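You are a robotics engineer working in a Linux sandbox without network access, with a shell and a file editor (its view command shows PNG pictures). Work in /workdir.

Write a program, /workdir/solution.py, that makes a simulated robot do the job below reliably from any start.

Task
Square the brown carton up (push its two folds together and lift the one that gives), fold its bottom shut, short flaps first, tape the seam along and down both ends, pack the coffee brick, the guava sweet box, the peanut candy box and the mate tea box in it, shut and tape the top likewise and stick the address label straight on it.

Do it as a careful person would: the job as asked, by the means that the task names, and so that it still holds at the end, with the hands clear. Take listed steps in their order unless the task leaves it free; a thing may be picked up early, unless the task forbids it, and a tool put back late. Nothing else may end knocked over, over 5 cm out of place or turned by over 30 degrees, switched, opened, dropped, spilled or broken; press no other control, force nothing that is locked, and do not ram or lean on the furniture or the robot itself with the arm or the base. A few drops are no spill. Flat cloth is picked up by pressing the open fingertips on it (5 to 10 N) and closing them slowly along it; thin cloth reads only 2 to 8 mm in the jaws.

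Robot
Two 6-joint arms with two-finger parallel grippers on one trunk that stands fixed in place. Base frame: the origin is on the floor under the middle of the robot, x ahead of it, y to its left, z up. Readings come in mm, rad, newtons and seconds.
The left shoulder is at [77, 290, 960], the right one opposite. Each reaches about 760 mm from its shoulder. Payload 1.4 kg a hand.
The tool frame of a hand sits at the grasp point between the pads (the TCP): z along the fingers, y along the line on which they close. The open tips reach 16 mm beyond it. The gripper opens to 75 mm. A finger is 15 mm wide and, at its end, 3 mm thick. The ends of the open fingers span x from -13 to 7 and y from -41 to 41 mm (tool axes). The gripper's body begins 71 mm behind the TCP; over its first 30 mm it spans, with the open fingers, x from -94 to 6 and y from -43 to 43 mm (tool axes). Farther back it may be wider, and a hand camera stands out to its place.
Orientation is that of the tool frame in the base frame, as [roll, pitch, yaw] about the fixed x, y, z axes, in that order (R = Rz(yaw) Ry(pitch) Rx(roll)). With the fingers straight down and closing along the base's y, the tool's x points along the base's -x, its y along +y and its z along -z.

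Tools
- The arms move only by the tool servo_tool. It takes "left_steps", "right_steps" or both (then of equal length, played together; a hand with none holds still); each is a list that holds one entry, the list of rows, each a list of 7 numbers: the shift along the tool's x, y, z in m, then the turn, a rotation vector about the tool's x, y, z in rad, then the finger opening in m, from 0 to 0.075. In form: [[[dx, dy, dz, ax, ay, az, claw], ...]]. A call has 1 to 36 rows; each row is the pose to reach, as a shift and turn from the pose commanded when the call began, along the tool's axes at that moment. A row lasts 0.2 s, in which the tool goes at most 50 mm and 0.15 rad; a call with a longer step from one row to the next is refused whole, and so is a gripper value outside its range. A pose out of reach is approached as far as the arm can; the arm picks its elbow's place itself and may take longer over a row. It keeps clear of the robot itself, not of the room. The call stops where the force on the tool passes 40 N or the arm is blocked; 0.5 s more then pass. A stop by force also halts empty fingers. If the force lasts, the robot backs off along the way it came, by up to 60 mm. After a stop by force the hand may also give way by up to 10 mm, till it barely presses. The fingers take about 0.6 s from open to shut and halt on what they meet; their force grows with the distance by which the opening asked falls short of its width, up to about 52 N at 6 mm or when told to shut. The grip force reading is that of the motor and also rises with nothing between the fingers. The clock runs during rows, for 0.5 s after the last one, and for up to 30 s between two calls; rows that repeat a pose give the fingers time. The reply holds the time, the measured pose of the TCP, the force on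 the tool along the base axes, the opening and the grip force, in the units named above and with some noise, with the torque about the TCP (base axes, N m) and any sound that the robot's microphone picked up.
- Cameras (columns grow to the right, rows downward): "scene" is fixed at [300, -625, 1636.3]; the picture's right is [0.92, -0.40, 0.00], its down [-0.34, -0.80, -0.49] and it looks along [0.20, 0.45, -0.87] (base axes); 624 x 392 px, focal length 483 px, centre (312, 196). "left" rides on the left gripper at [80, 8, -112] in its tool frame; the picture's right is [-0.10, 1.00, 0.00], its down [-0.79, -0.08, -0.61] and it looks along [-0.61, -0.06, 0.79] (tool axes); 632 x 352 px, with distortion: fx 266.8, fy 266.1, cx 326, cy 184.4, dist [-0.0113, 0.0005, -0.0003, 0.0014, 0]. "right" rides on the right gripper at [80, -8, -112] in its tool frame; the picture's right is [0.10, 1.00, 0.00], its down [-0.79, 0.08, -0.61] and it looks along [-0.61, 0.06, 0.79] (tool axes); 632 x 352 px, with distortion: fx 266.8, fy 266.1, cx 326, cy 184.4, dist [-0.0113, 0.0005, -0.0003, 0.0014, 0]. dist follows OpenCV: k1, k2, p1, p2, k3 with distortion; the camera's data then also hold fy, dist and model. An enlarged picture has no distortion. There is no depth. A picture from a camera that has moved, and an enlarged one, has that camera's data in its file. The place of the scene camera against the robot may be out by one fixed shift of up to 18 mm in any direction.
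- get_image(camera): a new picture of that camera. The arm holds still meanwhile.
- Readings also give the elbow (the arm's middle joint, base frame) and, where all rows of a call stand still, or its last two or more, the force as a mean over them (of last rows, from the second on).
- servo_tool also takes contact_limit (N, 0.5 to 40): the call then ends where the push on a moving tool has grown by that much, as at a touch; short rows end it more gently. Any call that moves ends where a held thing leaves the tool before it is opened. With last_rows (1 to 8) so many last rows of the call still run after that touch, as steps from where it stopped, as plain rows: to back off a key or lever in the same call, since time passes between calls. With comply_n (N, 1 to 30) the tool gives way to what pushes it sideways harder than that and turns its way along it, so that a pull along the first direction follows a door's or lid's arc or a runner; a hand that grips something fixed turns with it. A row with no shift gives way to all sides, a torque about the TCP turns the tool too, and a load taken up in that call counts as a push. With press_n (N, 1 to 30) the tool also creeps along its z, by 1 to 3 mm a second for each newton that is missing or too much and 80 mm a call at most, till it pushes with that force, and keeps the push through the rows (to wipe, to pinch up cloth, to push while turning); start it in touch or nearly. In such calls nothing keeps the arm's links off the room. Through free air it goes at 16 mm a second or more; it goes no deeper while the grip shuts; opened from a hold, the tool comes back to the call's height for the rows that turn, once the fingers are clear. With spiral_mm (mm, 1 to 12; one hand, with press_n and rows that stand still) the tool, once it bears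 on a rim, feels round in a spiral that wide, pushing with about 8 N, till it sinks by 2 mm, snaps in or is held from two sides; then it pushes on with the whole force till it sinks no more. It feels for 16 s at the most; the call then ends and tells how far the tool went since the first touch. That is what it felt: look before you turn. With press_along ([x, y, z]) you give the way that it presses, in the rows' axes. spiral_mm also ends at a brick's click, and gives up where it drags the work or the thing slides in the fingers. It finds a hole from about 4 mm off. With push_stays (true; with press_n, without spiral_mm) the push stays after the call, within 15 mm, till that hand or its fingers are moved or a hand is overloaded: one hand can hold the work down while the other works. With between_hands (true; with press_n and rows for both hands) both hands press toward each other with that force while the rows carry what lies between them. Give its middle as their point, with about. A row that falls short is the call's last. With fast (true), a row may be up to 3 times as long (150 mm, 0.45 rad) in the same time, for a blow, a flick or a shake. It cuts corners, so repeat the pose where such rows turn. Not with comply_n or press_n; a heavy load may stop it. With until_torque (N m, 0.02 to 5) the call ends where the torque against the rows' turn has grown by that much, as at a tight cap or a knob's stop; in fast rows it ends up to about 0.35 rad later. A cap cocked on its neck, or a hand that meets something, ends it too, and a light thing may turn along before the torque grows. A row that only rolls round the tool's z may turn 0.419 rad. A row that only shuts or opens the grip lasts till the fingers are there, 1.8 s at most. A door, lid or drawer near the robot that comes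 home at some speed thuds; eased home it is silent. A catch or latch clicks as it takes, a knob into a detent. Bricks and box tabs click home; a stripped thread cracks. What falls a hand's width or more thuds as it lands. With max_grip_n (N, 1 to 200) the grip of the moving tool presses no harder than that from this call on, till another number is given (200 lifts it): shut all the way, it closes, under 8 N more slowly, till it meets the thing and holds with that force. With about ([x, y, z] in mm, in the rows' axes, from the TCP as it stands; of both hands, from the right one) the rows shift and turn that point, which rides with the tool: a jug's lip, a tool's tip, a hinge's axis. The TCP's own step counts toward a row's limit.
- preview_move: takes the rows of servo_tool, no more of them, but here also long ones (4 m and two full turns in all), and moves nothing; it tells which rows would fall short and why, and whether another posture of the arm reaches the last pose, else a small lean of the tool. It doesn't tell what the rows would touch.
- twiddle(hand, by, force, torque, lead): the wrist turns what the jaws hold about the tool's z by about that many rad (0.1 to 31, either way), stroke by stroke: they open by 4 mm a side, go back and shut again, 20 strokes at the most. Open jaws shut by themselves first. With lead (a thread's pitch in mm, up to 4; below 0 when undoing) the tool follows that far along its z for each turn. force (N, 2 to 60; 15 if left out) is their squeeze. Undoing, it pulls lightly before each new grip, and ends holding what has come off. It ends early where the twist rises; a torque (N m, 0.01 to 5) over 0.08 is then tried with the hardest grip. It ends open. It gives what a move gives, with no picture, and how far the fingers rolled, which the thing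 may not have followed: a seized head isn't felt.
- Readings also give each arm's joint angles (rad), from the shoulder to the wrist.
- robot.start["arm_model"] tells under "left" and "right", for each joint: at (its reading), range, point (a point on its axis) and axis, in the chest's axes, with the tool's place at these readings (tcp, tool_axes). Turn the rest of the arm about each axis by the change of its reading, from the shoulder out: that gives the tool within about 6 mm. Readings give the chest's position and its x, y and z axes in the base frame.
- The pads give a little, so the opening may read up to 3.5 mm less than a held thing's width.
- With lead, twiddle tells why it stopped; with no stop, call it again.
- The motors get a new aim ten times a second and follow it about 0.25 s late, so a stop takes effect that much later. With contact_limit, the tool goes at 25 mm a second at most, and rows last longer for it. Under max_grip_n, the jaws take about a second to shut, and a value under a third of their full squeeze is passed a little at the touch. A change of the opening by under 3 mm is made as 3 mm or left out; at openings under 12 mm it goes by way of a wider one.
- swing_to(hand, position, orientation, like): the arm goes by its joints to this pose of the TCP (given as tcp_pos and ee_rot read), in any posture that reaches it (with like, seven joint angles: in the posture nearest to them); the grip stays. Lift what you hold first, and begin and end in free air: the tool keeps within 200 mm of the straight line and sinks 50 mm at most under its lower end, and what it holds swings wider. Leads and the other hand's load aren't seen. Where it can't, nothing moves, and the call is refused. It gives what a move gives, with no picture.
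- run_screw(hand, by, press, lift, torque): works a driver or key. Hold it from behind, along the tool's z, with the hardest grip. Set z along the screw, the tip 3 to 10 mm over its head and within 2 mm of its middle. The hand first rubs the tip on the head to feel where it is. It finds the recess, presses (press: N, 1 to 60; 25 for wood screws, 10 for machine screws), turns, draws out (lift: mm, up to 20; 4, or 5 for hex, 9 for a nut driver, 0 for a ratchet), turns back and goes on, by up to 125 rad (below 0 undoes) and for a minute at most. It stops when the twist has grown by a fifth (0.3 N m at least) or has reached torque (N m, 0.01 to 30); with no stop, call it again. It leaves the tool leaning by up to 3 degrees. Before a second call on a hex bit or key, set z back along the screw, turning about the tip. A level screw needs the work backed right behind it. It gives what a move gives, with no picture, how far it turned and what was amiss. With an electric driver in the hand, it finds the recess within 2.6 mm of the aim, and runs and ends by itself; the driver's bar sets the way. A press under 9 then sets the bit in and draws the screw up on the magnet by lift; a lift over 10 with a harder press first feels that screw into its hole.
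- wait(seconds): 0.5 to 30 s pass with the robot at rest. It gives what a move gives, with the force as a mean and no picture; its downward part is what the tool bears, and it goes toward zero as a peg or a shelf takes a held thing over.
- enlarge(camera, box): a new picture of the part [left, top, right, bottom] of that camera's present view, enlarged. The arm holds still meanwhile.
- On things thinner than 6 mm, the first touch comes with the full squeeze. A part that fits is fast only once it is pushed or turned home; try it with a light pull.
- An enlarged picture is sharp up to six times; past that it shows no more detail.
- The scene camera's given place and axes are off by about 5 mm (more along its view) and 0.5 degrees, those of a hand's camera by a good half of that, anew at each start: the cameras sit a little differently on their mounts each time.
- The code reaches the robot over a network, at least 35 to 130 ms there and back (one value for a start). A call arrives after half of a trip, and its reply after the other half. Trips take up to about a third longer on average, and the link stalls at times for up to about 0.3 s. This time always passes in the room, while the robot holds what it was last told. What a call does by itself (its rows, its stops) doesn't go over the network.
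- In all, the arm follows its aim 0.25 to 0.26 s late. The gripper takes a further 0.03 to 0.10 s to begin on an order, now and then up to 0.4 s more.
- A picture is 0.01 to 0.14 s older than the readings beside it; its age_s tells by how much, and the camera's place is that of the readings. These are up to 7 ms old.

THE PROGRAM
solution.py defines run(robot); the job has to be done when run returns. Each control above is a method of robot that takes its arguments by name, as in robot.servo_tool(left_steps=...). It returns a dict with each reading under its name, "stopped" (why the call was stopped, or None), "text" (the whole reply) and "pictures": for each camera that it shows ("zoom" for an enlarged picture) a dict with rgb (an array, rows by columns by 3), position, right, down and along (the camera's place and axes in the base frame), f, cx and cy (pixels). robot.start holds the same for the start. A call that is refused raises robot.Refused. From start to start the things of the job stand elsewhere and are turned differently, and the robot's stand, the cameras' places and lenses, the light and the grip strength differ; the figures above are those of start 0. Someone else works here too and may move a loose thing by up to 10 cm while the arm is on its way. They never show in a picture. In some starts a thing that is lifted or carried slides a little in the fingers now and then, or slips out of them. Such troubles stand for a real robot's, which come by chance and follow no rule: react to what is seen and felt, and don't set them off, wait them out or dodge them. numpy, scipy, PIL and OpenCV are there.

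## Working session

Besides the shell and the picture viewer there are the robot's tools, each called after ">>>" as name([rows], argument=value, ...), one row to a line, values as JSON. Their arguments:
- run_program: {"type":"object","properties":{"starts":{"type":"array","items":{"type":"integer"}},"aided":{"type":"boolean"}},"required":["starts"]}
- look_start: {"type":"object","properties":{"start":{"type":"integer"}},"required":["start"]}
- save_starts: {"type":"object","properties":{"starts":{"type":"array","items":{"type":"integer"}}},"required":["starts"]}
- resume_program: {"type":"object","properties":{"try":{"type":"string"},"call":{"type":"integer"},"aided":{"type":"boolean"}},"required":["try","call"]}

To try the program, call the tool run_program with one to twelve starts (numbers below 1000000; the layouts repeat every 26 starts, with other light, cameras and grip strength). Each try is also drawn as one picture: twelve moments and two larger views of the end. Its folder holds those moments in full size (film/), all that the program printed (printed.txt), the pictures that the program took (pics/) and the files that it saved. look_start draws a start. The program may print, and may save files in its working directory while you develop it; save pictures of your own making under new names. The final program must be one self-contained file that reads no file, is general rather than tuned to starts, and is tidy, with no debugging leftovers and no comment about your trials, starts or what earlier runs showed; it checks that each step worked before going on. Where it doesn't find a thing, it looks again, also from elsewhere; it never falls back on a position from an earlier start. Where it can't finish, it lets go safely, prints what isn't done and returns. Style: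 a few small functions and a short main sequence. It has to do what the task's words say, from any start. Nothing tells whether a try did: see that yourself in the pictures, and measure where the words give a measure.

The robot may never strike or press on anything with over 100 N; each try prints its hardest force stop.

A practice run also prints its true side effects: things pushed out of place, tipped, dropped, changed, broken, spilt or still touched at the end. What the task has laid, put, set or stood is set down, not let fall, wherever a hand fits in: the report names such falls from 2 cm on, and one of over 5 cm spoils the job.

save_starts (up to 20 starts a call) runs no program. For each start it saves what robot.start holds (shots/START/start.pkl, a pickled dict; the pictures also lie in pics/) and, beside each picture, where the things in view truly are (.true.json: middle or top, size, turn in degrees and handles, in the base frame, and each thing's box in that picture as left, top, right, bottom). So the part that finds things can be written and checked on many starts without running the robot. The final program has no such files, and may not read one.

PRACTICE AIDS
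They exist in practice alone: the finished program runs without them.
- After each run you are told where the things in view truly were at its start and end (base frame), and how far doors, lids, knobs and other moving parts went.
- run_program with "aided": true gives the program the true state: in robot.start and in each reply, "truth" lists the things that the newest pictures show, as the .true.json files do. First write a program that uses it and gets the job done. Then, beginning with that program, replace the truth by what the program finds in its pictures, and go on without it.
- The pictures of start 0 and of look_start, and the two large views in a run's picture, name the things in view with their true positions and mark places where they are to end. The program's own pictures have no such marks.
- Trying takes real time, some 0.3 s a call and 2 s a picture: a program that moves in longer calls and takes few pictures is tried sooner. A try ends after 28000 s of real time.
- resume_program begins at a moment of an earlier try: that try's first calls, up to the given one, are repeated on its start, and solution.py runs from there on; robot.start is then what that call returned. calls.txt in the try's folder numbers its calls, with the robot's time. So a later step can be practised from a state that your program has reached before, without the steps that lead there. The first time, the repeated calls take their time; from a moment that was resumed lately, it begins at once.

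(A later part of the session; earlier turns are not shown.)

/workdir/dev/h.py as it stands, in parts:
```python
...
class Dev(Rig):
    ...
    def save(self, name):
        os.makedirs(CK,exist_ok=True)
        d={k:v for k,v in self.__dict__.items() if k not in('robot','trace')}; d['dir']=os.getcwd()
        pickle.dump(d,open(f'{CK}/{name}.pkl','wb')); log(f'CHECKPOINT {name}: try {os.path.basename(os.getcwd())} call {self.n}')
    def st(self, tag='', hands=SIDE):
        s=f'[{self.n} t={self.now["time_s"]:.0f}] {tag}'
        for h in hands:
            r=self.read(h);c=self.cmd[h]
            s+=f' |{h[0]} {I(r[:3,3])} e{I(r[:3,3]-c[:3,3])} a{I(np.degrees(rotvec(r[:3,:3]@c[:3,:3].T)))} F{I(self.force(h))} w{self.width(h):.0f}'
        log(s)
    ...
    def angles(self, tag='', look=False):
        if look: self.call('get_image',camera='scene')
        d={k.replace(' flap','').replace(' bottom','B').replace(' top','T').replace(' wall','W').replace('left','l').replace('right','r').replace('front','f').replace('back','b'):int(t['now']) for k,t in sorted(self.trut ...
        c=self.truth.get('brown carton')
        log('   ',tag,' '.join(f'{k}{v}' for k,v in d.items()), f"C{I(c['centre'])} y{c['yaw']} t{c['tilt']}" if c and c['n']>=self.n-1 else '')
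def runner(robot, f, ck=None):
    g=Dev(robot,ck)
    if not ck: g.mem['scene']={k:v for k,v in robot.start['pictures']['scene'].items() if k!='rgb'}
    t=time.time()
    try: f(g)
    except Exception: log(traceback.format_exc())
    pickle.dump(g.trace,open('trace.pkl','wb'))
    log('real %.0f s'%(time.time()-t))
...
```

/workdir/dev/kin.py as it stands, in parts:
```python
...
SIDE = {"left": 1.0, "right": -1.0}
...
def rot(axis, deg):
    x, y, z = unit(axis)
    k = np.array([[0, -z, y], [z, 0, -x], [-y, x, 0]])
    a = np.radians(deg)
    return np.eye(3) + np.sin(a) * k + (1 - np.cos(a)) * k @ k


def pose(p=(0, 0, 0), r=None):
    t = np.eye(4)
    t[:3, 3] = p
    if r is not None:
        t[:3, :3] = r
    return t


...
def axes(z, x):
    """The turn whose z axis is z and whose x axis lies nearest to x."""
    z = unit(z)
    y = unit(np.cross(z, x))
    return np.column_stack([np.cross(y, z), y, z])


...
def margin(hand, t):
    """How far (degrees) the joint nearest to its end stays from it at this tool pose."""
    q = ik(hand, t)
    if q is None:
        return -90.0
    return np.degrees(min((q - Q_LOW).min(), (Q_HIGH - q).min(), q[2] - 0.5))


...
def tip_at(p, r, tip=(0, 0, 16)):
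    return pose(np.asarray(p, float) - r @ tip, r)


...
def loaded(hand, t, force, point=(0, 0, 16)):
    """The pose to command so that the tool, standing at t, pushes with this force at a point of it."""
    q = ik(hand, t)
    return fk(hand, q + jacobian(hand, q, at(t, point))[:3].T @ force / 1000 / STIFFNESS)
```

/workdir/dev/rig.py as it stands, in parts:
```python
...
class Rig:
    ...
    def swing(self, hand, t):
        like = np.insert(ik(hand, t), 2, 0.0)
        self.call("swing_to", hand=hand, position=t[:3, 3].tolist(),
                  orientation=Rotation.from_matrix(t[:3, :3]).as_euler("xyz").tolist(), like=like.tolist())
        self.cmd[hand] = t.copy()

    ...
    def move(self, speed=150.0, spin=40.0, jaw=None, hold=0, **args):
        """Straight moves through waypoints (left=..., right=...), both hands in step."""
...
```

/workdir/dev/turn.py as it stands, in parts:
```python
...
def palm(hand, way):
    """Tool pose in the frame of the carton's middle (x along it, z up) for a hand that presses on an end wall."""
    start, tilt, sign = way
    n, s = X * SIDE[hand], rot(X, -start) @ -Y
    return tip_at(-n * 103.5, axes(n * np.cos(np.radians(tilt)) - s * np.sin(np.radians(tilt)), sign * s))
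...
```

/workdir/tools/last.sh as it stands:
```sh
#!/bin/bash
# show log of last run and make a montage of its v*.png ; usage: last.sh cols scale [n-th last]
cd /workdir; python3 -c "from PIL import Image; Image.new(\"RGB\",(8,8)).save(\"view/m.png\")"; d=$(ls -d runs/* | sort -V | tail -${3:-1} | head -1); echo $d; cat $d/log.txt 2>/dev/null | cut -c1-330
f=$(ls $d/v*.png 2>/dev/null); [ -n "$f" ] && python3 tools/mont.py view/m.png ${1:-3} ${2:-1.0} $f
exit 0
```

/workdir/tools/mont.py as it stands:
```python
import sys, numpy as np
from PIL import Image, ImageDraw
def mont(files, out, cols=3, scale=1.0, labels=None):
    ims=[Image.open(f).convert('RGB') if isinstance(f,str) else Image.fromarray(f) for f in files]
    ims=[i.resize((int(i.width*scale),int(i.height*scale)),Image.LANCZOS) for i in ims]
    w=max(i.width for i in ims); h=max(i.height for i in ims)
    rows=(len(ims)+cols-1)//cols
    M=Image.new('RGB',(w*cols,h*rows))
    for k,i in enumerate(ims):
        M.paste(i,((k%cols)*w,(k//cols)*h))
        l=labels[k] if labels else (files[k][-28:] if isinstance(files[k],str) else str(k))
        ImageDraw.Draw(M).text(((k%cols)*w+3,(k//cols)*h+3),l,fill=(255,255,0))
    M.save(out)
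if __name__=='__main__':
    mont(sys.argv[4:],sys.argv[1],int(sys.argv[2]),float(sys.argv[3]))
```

View /workdir/view/m.png

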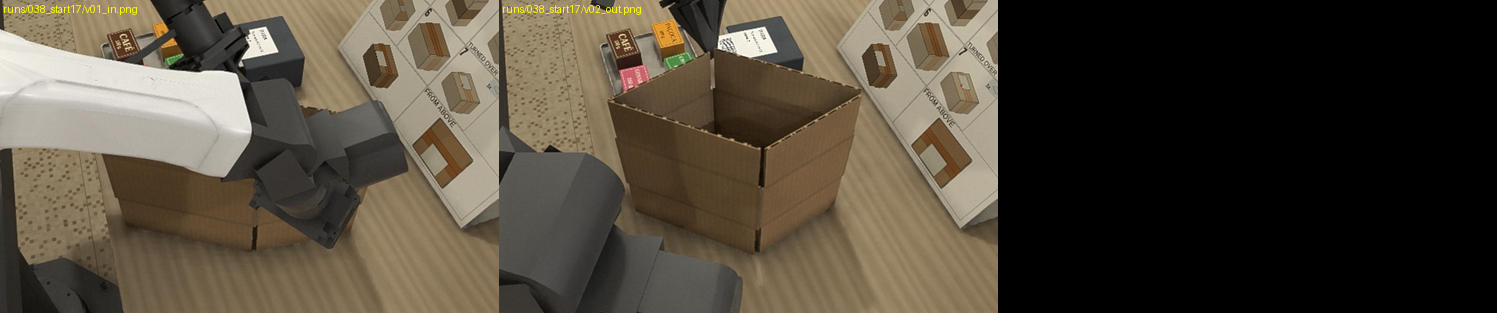

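```bash
cd /workdir
cat > /tmp/a.py <<'E'
import sys; sys.path.insert(0,'/workdir/dev')
from kin import *
# carton frame: x=u, y=v (bottom->top), z=w ; deep pinch on back wall from bottom end
def G(u,sx,skew): return tip_at((u,-41,77),rot(Z,skew)@axes(Y,sx*X))
for h in SIDE:
 for sx,us in ((-1,(-85,-40)),(1,(85,40,-10))):
  for u in us:
   for skew in (0,):
    g=G(u,sx,skew)
    s=f'{h} sx{sx} u{u} start:'
    for yaw in (-110,-95,-80,-60,-30):
        s+=f' y{yaw}:'+','.join('%d'%margin(h,pose((*c,818),rot(Z,yaw))@g) for c in ((460,-150),(460,-220),(540,-200)))
    print(s); s='      end:'
    for yaw in (-90,-60,-30,0,30):
        s+=f' y{yaw}:'+','.join('%d'%margin(h,pose((*c,866),rot(Z,yaw)@rot(X,-90))@g) for c in ((400,-150),(430,-200),(460,-150)))
    print(s)
E
python3 /tmp/a.py
```

```text
left sx-1 u-85 start: y-110:6,17,22 y-95:13,24,27 y-80:9,6,14 y-60:-90,-90,-90 y-30:-90,-90,-90
      end: y-90:-90,-90,-90 y-60:-90,-90,-90 y-30:-90,-90,-90 y0:1,-90,-90 y30:0,-90,-90
left sx-1 u-40 start: y-110:11,23,27 y-95:20,22,27 y-80:8,5,0 y-60:-90,-90,-90 y-30:-90,-90,-90
      end: y-90:-90,-90,-90 y-60:-90,-90,-90 y-30:-90,-90,-90 y0:-90,-90,-90 y30:-3,-90,-90
left sx1 u85 start: y-110:16,27,27 y-95:23,20,21 y-80:7,-90,-90 y-60:-90,-90,-90 y-30:-90,-90,-90
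      end: y-90:-90,-90,-90 y-60:-90,-90,-90 y-30:-90,-90,-90 y0:-90,-90,-90 y30:-90,-90,-90
left sx1 u40 start: y-110:10,22,26 y-95:19,22,27 y-80:8,5,9 y-60:-90,-90,-90 y-30:-90,-90,-90
      end: y-90:-90,-90,-90 y-60:-90,-90,-90 y-30:-90,-90,-90 y0:-90,-90,-90 y30:-2,-90,-90
left sx1 u-10 start: y-110:4,16,21 y-95:11,23,27 y-80:9,6,15 y-60:-90,-90,-90 y-30:-90,-90,-90
      end: y-90:-90,-90,-90 y-60:-90,-90,-90 y-30:-44,-90,-90 y0:-9,-90,-90 y30:0,-90,-90
right sx-1 u-85 start: y-110:-4,-15,0 y-95:-16,-28,-10 y-80:-28,-42,-17 y-60:-38,-44,-18 y-30:-22,-18,-3
      end: y-90:3,5,-90 y-60:10,9,-90 y-30:15,15,5 y0:20,20,14 y30:23,23,19
right sx-1 u-40 start: y-110:-13,-25,-7 y-95:-25,-38,-15 y-80:-35,-44,-18 y-60:-34,-34,-13 y-30:-12,-8,4
      end: y-90:8,8,-90 y-60:10,7,-90 y-30:12,11,-5 y0:16,16,6 y30:20,20,14
right sx1 u85 start: y-110:-21,-34,-13 y-95:-32,-45,-19 y-80:-38,-43,-18 y-60:-29,-26,-9 y-30:-5,-1,11
      end: y-90:13,9,-3 y-60:9,5,-90 y-30:-6,-13,-90 y0:-31,-38,-90 y30:-56,-59,-61
right sx1 u40 start: y-110:-11,-23,-6 y-95:-23,-36,-14 y-80:-34,-44,-18 y-60:-35,-36,-14 y-30:-14,-10,3
      end: y-90:10,7,-90 y-60:10,8,-90 y-30:-1,-9,-5 y0:-27,-36,-32 y30:-56,-58,-61
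right sx1 u-10 start: y-110:-2,-12,1 y-95:-14,-26,-8 y-80:-26,-40,-16 y-60:-39,-46,-20 y-30:-25,-21,-5
      end: y-90:6,3,-90 y-60:10,9,-90 y-30:4,-3,0 y0:-23,-32,-28 y30:-55,-58,-60
```

```bash
cd /workdir && cat > solution.py <<'E'
import sys; sys.path.insert(0,'/workdir/dev')
from turn import *
def main(g):
    c=g.truth['brown carton']; K=pose((*c['centre'][:2],818),rot(Z,c['yaw']))@pose((6,-33,0)); g.mem['skip']=[]
    way=dict(left=(55,40,-1),right=(50,40,1))
    def both(Ts,f=0,gap=4): return {h:[loaded(h,T@pose(-X*SIDE[h]*gap)@palm(h,way[h]),T[:3,0]*SIDE[h]*f) for T in Ts] for h in SIDE}
    for h in SIDE: g.swing(h,both([pose(Z*90)@K],0,45)[h][0])
    g.move(**both([K],0,25),jaw=dict(left=0,right=0)); g.move(**both([K],3),speed=25); g.st('squeeze'); g.angles(look=True)
    g.move(**both([pose(Z*50)@K],3),speed=80); g.st('lift'); g.angles(look=True)
    E=pose((440,-170,899),rot(Z,-85))
    g.move(**both([pose(Z*115)@K,pose(Z*35)@E],3),speed=80); g.st('lift'); g.angles(look=True)
    g.move(**both([pose(-Z*4)@E],3),speed=40); g.st('down'); g.angles(look=True)
    g.move(**both([E],0,35),speed=40); g.angles('free',look=True); g.save('up0')
def run(robot): runner(robot,main,'sq3')
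E
python3 tools/dry.py 17 sq3
```

```text
dry ok, sim time 14
```

>>> resume_program(try="033_start17", call=62, aided=true)

```text
start 17: the program ran to its end; ended at 87 s after 13 calls; force stops 0; side effects: none; picture: runs/039_start17/film.png
truly, at the start (base frame, mm): brown carton middle [487.0, -77.0, 742.0], turned -91.0 degrees; coffee brick middle [372.0, 210.0, 764.0], turned -85.0 degrees; brown carton inside top [442.0, -76.0, 818.0], turned -91.0 degrees; guava sweet box middle [378.0, 110.0, 761.0], turned -90.0 degrees; peanut candy box middle [458.0, 214.0, 763.0], turned -88.0 degrees; mate tea box middle [464.0, 115.0, 764.0], turned -84.0 degrees; address label middle [576.0, 105.0, 815.0], turned -91.0 degrees; pantry tray middle [418.0, 162.0, 746.0], turned -87.0 degrees; brown carton left bottom flap middle [403.0, -50.0, 748.0], turned to 0.0 degrees (shut 90.0, open 0.0); brown carton front bottom flap middle [398.0, -75.0, 742.0], turned to 0.0 degrees (shut 90.0, open 0.0); label feeder middle [609.0, 105.0, 777.0], turned -91.0 degrees; brown carton left wall middle [487.0, -52.0, 748.0], turned to 2.0 degrees (shut 90.0, open 0.0); brown carton back bottom flap middle [395.0, -225.0, 751.0], turned to 0.0 degrees (shut 90.0, open 0.0); brown carton right bottom flap middle [398.0, -250.0, 744.0], turned to -0.0 degrees (shut 90.0, open 0.0); brown carton left top flap middle [572.0, -54.0, 748.0], turned to 0.0 degrees (shut 90.0, open 0.0); brown carton back wall middle [484.0, -227.0, 751.0], turned to 178.0 degrees (shut 90.0, open 0.0)
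truly, at the end (base frame, mm): brown carton middle [459.0, -142.0, 742.0], turned -95.0 degrees; coffee brick middle [372.0, 210.0, 764.0], turned -85.0 degrees; guava sweet box middle [378.0, 110.0, 761.0], turned -90.0 degrees; peanut candy box middle [458.0, 214.0, 763.0], turned -88.0 degrees; mate tea box middle [464.0, 115.0, 764.0], turned -84.0 degrees; address label middle [576.0, 105.0, 815.0], turned -91.0 degrees; brown carton left bottom flap middle [383.0, -41.0, 818.0], turned to 0.0 degrees (shut 90.0, open 0.0); brown carton left wall middle [468.0, -49.0, 818.0], turned to 83.9 degrees (shut 90.0, open 0.0); brown carton right wall middle [449.0, -251.0, 818.0], turned to 83.9 degrees (shut 90.0, open 0.0); brown carton back bottom flap middle [369.0, -149.0, 895.0], turned to 0.0 degrees (shut 90.0, open 0.0); brown carton right top flap middle [533.0, -259.0, 818.0], turned to 0.0 degrees (shut 90.0, open 0.0); brown carton back wall middle [457.0, -158.0, 895.0], turned to 96.1 degrees (shut 90.0, open 0.0); brown carton right bottom flap middle [364.0, -243.0, 818.0], turned to 0.0 degrees (shut 90.0, open 0.0); brown carton left top flap middle [552.0, -56.0, 818.0], turned to 0.0 degrees (shut 90.0, open 0.0); brown carton back top flap middle [546.0, -166.0, 895.0], turned to 0.0 degrees (shut 90.0, open 0.0); brown carton front bottom flap middle [371.0, -134.0, 742.0], turned to 0.0 degrees (shut 90.0, open 0.0)
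truly, parts that move: brown carton left bottom flap turns from 90 (shut) to 0 (open) degrees: 0 at the start, 0 to 0 on the way, 0 at the end; brown carton front bottom flap turns from 90 (shut) to 0 (open) degrees: 0 at the start, 0 to 0 on the way, 0 at the end; brown carton left wall turns from 90 (shut) to 0 (open) degrees: 2 at the start, 2 to 85.3 on the way, 83.9 at the end; brown carton back bottom flap turns from 90 (shut) to 0 (open) degrees: 0 at the start, 0 to 0 on the way, 0 at the end; brown carton right bottom flap turns from 90 (shut) to 0 (open) degrees: -0 at the start, -0 to -0 on the way, 0 at the end; brown carton left top flap turns from 90 (shut) to 0 (open) degrees: 0 at the start, 0 to 0 on the way, 0 at the end; brown carton back wall turns from 90 (shut) to 0 (open) degrees: 178 at the start, 94.7 to 178 on the way, 96.1 at the end; brown carton right wall turns from 90 (shut) to 0 (open) degrees: 85.3 at the start, 82.8 to 85.3 on the way, 83.9 at the end
```

```bash
cd /workdir && tools/last.sh 3 0.8
```

```text
runs/039_start17
[66 t=79] squeeze |l (427,-34,830) e(-2,2,-1) a(1,0,0) F(-2,1,2) w0 |r (405,-265,826) e(-3,0,-2) a(0,0,0) F(1,-1,-2) w0
     bB0 bT0 bW95 fB0 lB0 lT0 lW84 rB0 rT0 rW84 C(460,-146,742) y-95.0 t0
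[68 t=80] lift |l (431,-37,882) e(2,-1,0) a(0,-1,0) F(0,-1,-1) w0 |r (409,-266,876) e(1,-1,-2) a(-1,-1,0) F(-1,0,-2) w0
     bB0 bT0 bW96 fB0 lB0 lT0 lW84 rB0 rT0 rW84 C(459,-142,742) y-95.0 t0
[70 t=83] lift |l (418,-58,946) e(-5,0,-2) a(0,0,-2) F(-1,1,0) w0 |r (447,-288,943) e(5,-1,-1) a(-1,0,-1) F(-1,1,0) w0
     bB0 bT0 bW95 fB0 lB0 lT0 lW84 rB0 rT0 rW84 C(459,-142,742) y-95.0 t0
[72 t=85] down |l (422,-59,913) e(-1,-1,3) a(0,0,-1) F(-1,0,2) w0 |r (441,-287,905) e(-1,0,0) a(0,1,0) F(0,1,2) w0
     bB0 bT0 bW97 fB0 lB0 lT0 lW82 rB0 rT0 rW82 C(459,-142,742) y-95.0 t0
    free bB0 bT0 bW96 fB0 lB0 lT0 lW83 rB0 rT0 rW83 C(459,-142,742) y-95.0 t0
CHECKPOINT up0: try 039_start17 call 75
real 12 s
```

```bash
cd /workdir && sed -i 's/gap=4): return/gap=-0.5): return/' solution.py && python3 tools/dry.py 17 sq3
```

```text
dry ok, sim time 14
```

>>> resume_program(try="033_start17", call=62, aided=true)

```text
start 17: the program ran to its end; ended at 87 s after 13 calls; force stops 0; side effects: none; picture: runs/040_start17/film.png
truly, at the start (base frame, mm): brown carton middle [487.0, -77.0, 742.0], turned -91.0 degrees; coffee brick middle [372.0, 210.0, 764.0], turned -85.0 degrees; brown carton inside top [442.0, -76.0, 818.0], turned -91.0 degrees; guava sweet box middle [378.0, 110.0, 761.0], turned -90.0 degrees; peanut candy box middle [458.0, 214.0, 763.0], turned -88.0 degrees; mate tea box middle [464.0, 115.0, 764.0], turned -84.0 degrees; address label middle [576.0, 105.0, 815.0], turned -91.0 degrees; pantry tray middle [418.0, 162.0, 746.0], turned -87.0 degrees; brown carton left bottom flap middle [403.0, -50.0, 748.0], turned to 0.0 degrees (shut 90.0, open 0.0); brown carton front bottom flap middle [398.0, -75.0, 742.0], turned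 to 0.0 degrees (shut 90.0, open 0.0); label feeder middle [609.0, 105.0, 777.0], turned -91.0 degrees; brown carton left wall middle [487.0, -52.0, 748.0], turned to 2.0 degrees (shut 90.0, open 0.0); brown carton back bottom flap middle [395.0, -225.0, 751.0], turned to 0.0 degrees (shut 90.0, open 0.0); brown carton right bottom flap middle [398.0, -250.0, 744.0], turned to -0.0 degrees (shut 90.0, open 0.0); brown carton left top flap middle [572.0, -54.0, 748.0], turned to 0.0 degrees (shut 90.0, open 0.0); brown carton back wall middle [484.0, -227.0, 751.0], turned to 178.0 degrees (shut 90.0, open 0.0)
truly, at the end (base frame, mm): brown carton middle [460.0, -144.0, 742.0], turned -95.0 degrees; coffee brick middle [372.0, 210.0, 764.0], turned -85.0 degrees; guava sweet box middle [378.0, 110.0, 761.0], turned -90.0 degrees; peanut candy box middle [458.0, 214.0, 763.0], turned -88.0 degrees; mate tea box middle [464.0, 115.0, 764.0], turned -84.0 degrees; address label middle [576.0, 105.0, 815.0], turned -91.0 degrees; brown carton left bottom flap middle [383.0, -42.0, 819.0], turned to 0.0 degrees (shut 90.0, open 0.0); brown carton left wall middle [468.0, -49.0, 819.0], turned to 85.3 degrees (shut 90.0, open 0.0); brown carton right wall middle [451.0, -252.0, 818.0], turned to 85.3 degrees (shut 90.0, open 0.0); brown carton back bottom flap middle [370.0, -149.0, 895.0], turned to 0.0 degrees (shut 90.0, open 0.0); brown carton right top flap middle [536.0, -259.0, 818.0], turned to 0.0 degrees (shut 90.0, open 0.0); brown carton back wall middle [459.0, -156.0, 895.0], turned to 94.7 degrees (shut 90.0, open 0.0); brown carton right bottom flap middle [366.0, -245.0, 818.0], turned to 0.0 degrees (shut 90.0, open 0.0); brown carton left top flap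 middle [552.0, -56.0, 819.0], turned to 0.0 degrees (shut 90.0, open 0.0); brown carton back top flap middle [547.0, -164.0, 895.0], turned to 0.0 degrees (shut 90.0, open 0.0); brown carton front bottom flap middle [371.0, -137.0, 742.0], turned to 0.0 degrees (shut 90.0, open 0.0)
truly, parts that move: brown carton left bottom flap turns from 90 (shut) to 0 (open) degrees: 0 at the start, 0 to 0 on the way, 0 at the end; brown carton front bottom flap turns from 90 (shut) to 0 (open) degrees: 0 at the start, 0 to 0 on the way, 0 at the end; brown carton left wall turns from 90 (shut) to 0 (open) degrees: 2 at the start, 2 to 85.8 on the way, 85.3 at the end; brown carton back bottom flap turns from 90 (shut) to 0 (open) degrees: 0 at the start, 0 to 0 on the way, 0 at the end; brown carton right bottom flap turns from 90 (shut) to 0 (open) degrees: -0 at the start, -0 to -0 on the way, 0 at the end; brown carton left top flap turns from 90 (shut) to 0 (open) degrees: 0 at the start, 0 to 0 on the way, 0 at the end; brown carton back wall turns from 90 (shut) to 0 (open) degrees: 178 at the start, 94.2 to 178 on the way, 94.7 at the end; brown carton right wall turns from 90 (shut) to 0 (open) degrees: 85.3 at the start, 83.7 to 85.8 on the way, 85.3 at the end
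```

```bash
cd /workdir && tools/last.sh 3 0.8
```

```text
runs/040_start17
[66 t=79] squeeze |l (429,-35,828) e(0,5,-3) a(1,0,1) F(-2,3,2) w0 |r (408,-263,826) e(0,-2,-2) a(0,0,0) F(0,-3,-2) w0
     bB0 bT0 bW95 fB0 lB0 lT0 lW84 rB0 rT0 rW84 C(459,-145,742) y-95.0 t0
[68 t=81] lift |l (432,-37,879) e(4,4,-3) a(1,-1,1) F(0,2,-1) w0 |r (410,-263,875) e(2,-3,-3) a(-1,-1,0) F(-1,-3,-2) w0
     bB0 bT0 bW94 fB0 lB0 lT0 lW85 rB0 rT0 rW85 C(460,-144,742) y-95.0 t0
[70 t=83] lift |l (420,-62,947) e(-3,1,-1) a(0,0,-1) F(-1,2,0) w0 |r (444,-283,942) e(2,-1,-2) a(-1,0,0) F(-2,1,0) w0
     bB0 bT0 bW94 fB0 lB0 lT0 lW85 rB0 rT0 rW85 C(460,-144,742) y-95.0 t0
[72 t=85] down |l (422,-64,913) e(-1,-1,4) a(0,0,0) F(-1,0,2) w0 |r (440,-283,905) e(-1,0,0) a(0,1,0) F(0,1,2) w0
     bB0 bT0 bW96 fB0 lB0 lT0 lW83 rB0 rT0 rW83 C(460,-144,742) y-95.0 t0
    free bB0 bT0 bW94 fB0 lB0 lT0 lW85 rB0 rT0 rW85 C(460,-144,742) y-95.0 t0
CHECKPOINT up0: try 040_start17 call 75
real 17 s
```

```bash
cd /workdir && ls dev tools runs | head -100
```

```text
dev:
__pycache__
exp_square.py
flap.py
h.py
kin.py
plan.py
rig.py
turn.py

runs:
002_start1
003_start4
005_start13
006_start4
007_start4
008_start17
009_start3
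010_start3
011_start3
012_start3
013_start3
014_start3
015_start3
016_start3
017_start3
018_start17
019_start17
020_start17
021_start17
022_start17
023_start17
024_start17
025_start17
026_start17
027_start17
028_start17
029_start17
030_start17
031_start17
032_start17
033_start17
034_start17
035_start17
036_start17
037_start17
038_start17
039_start17
040_start17

tools:
camerr.py
dry.py
fitk.py
grid.py
last.sh
lay.py
mont.py
rect.py
s_tape.py
s_turn.py
```

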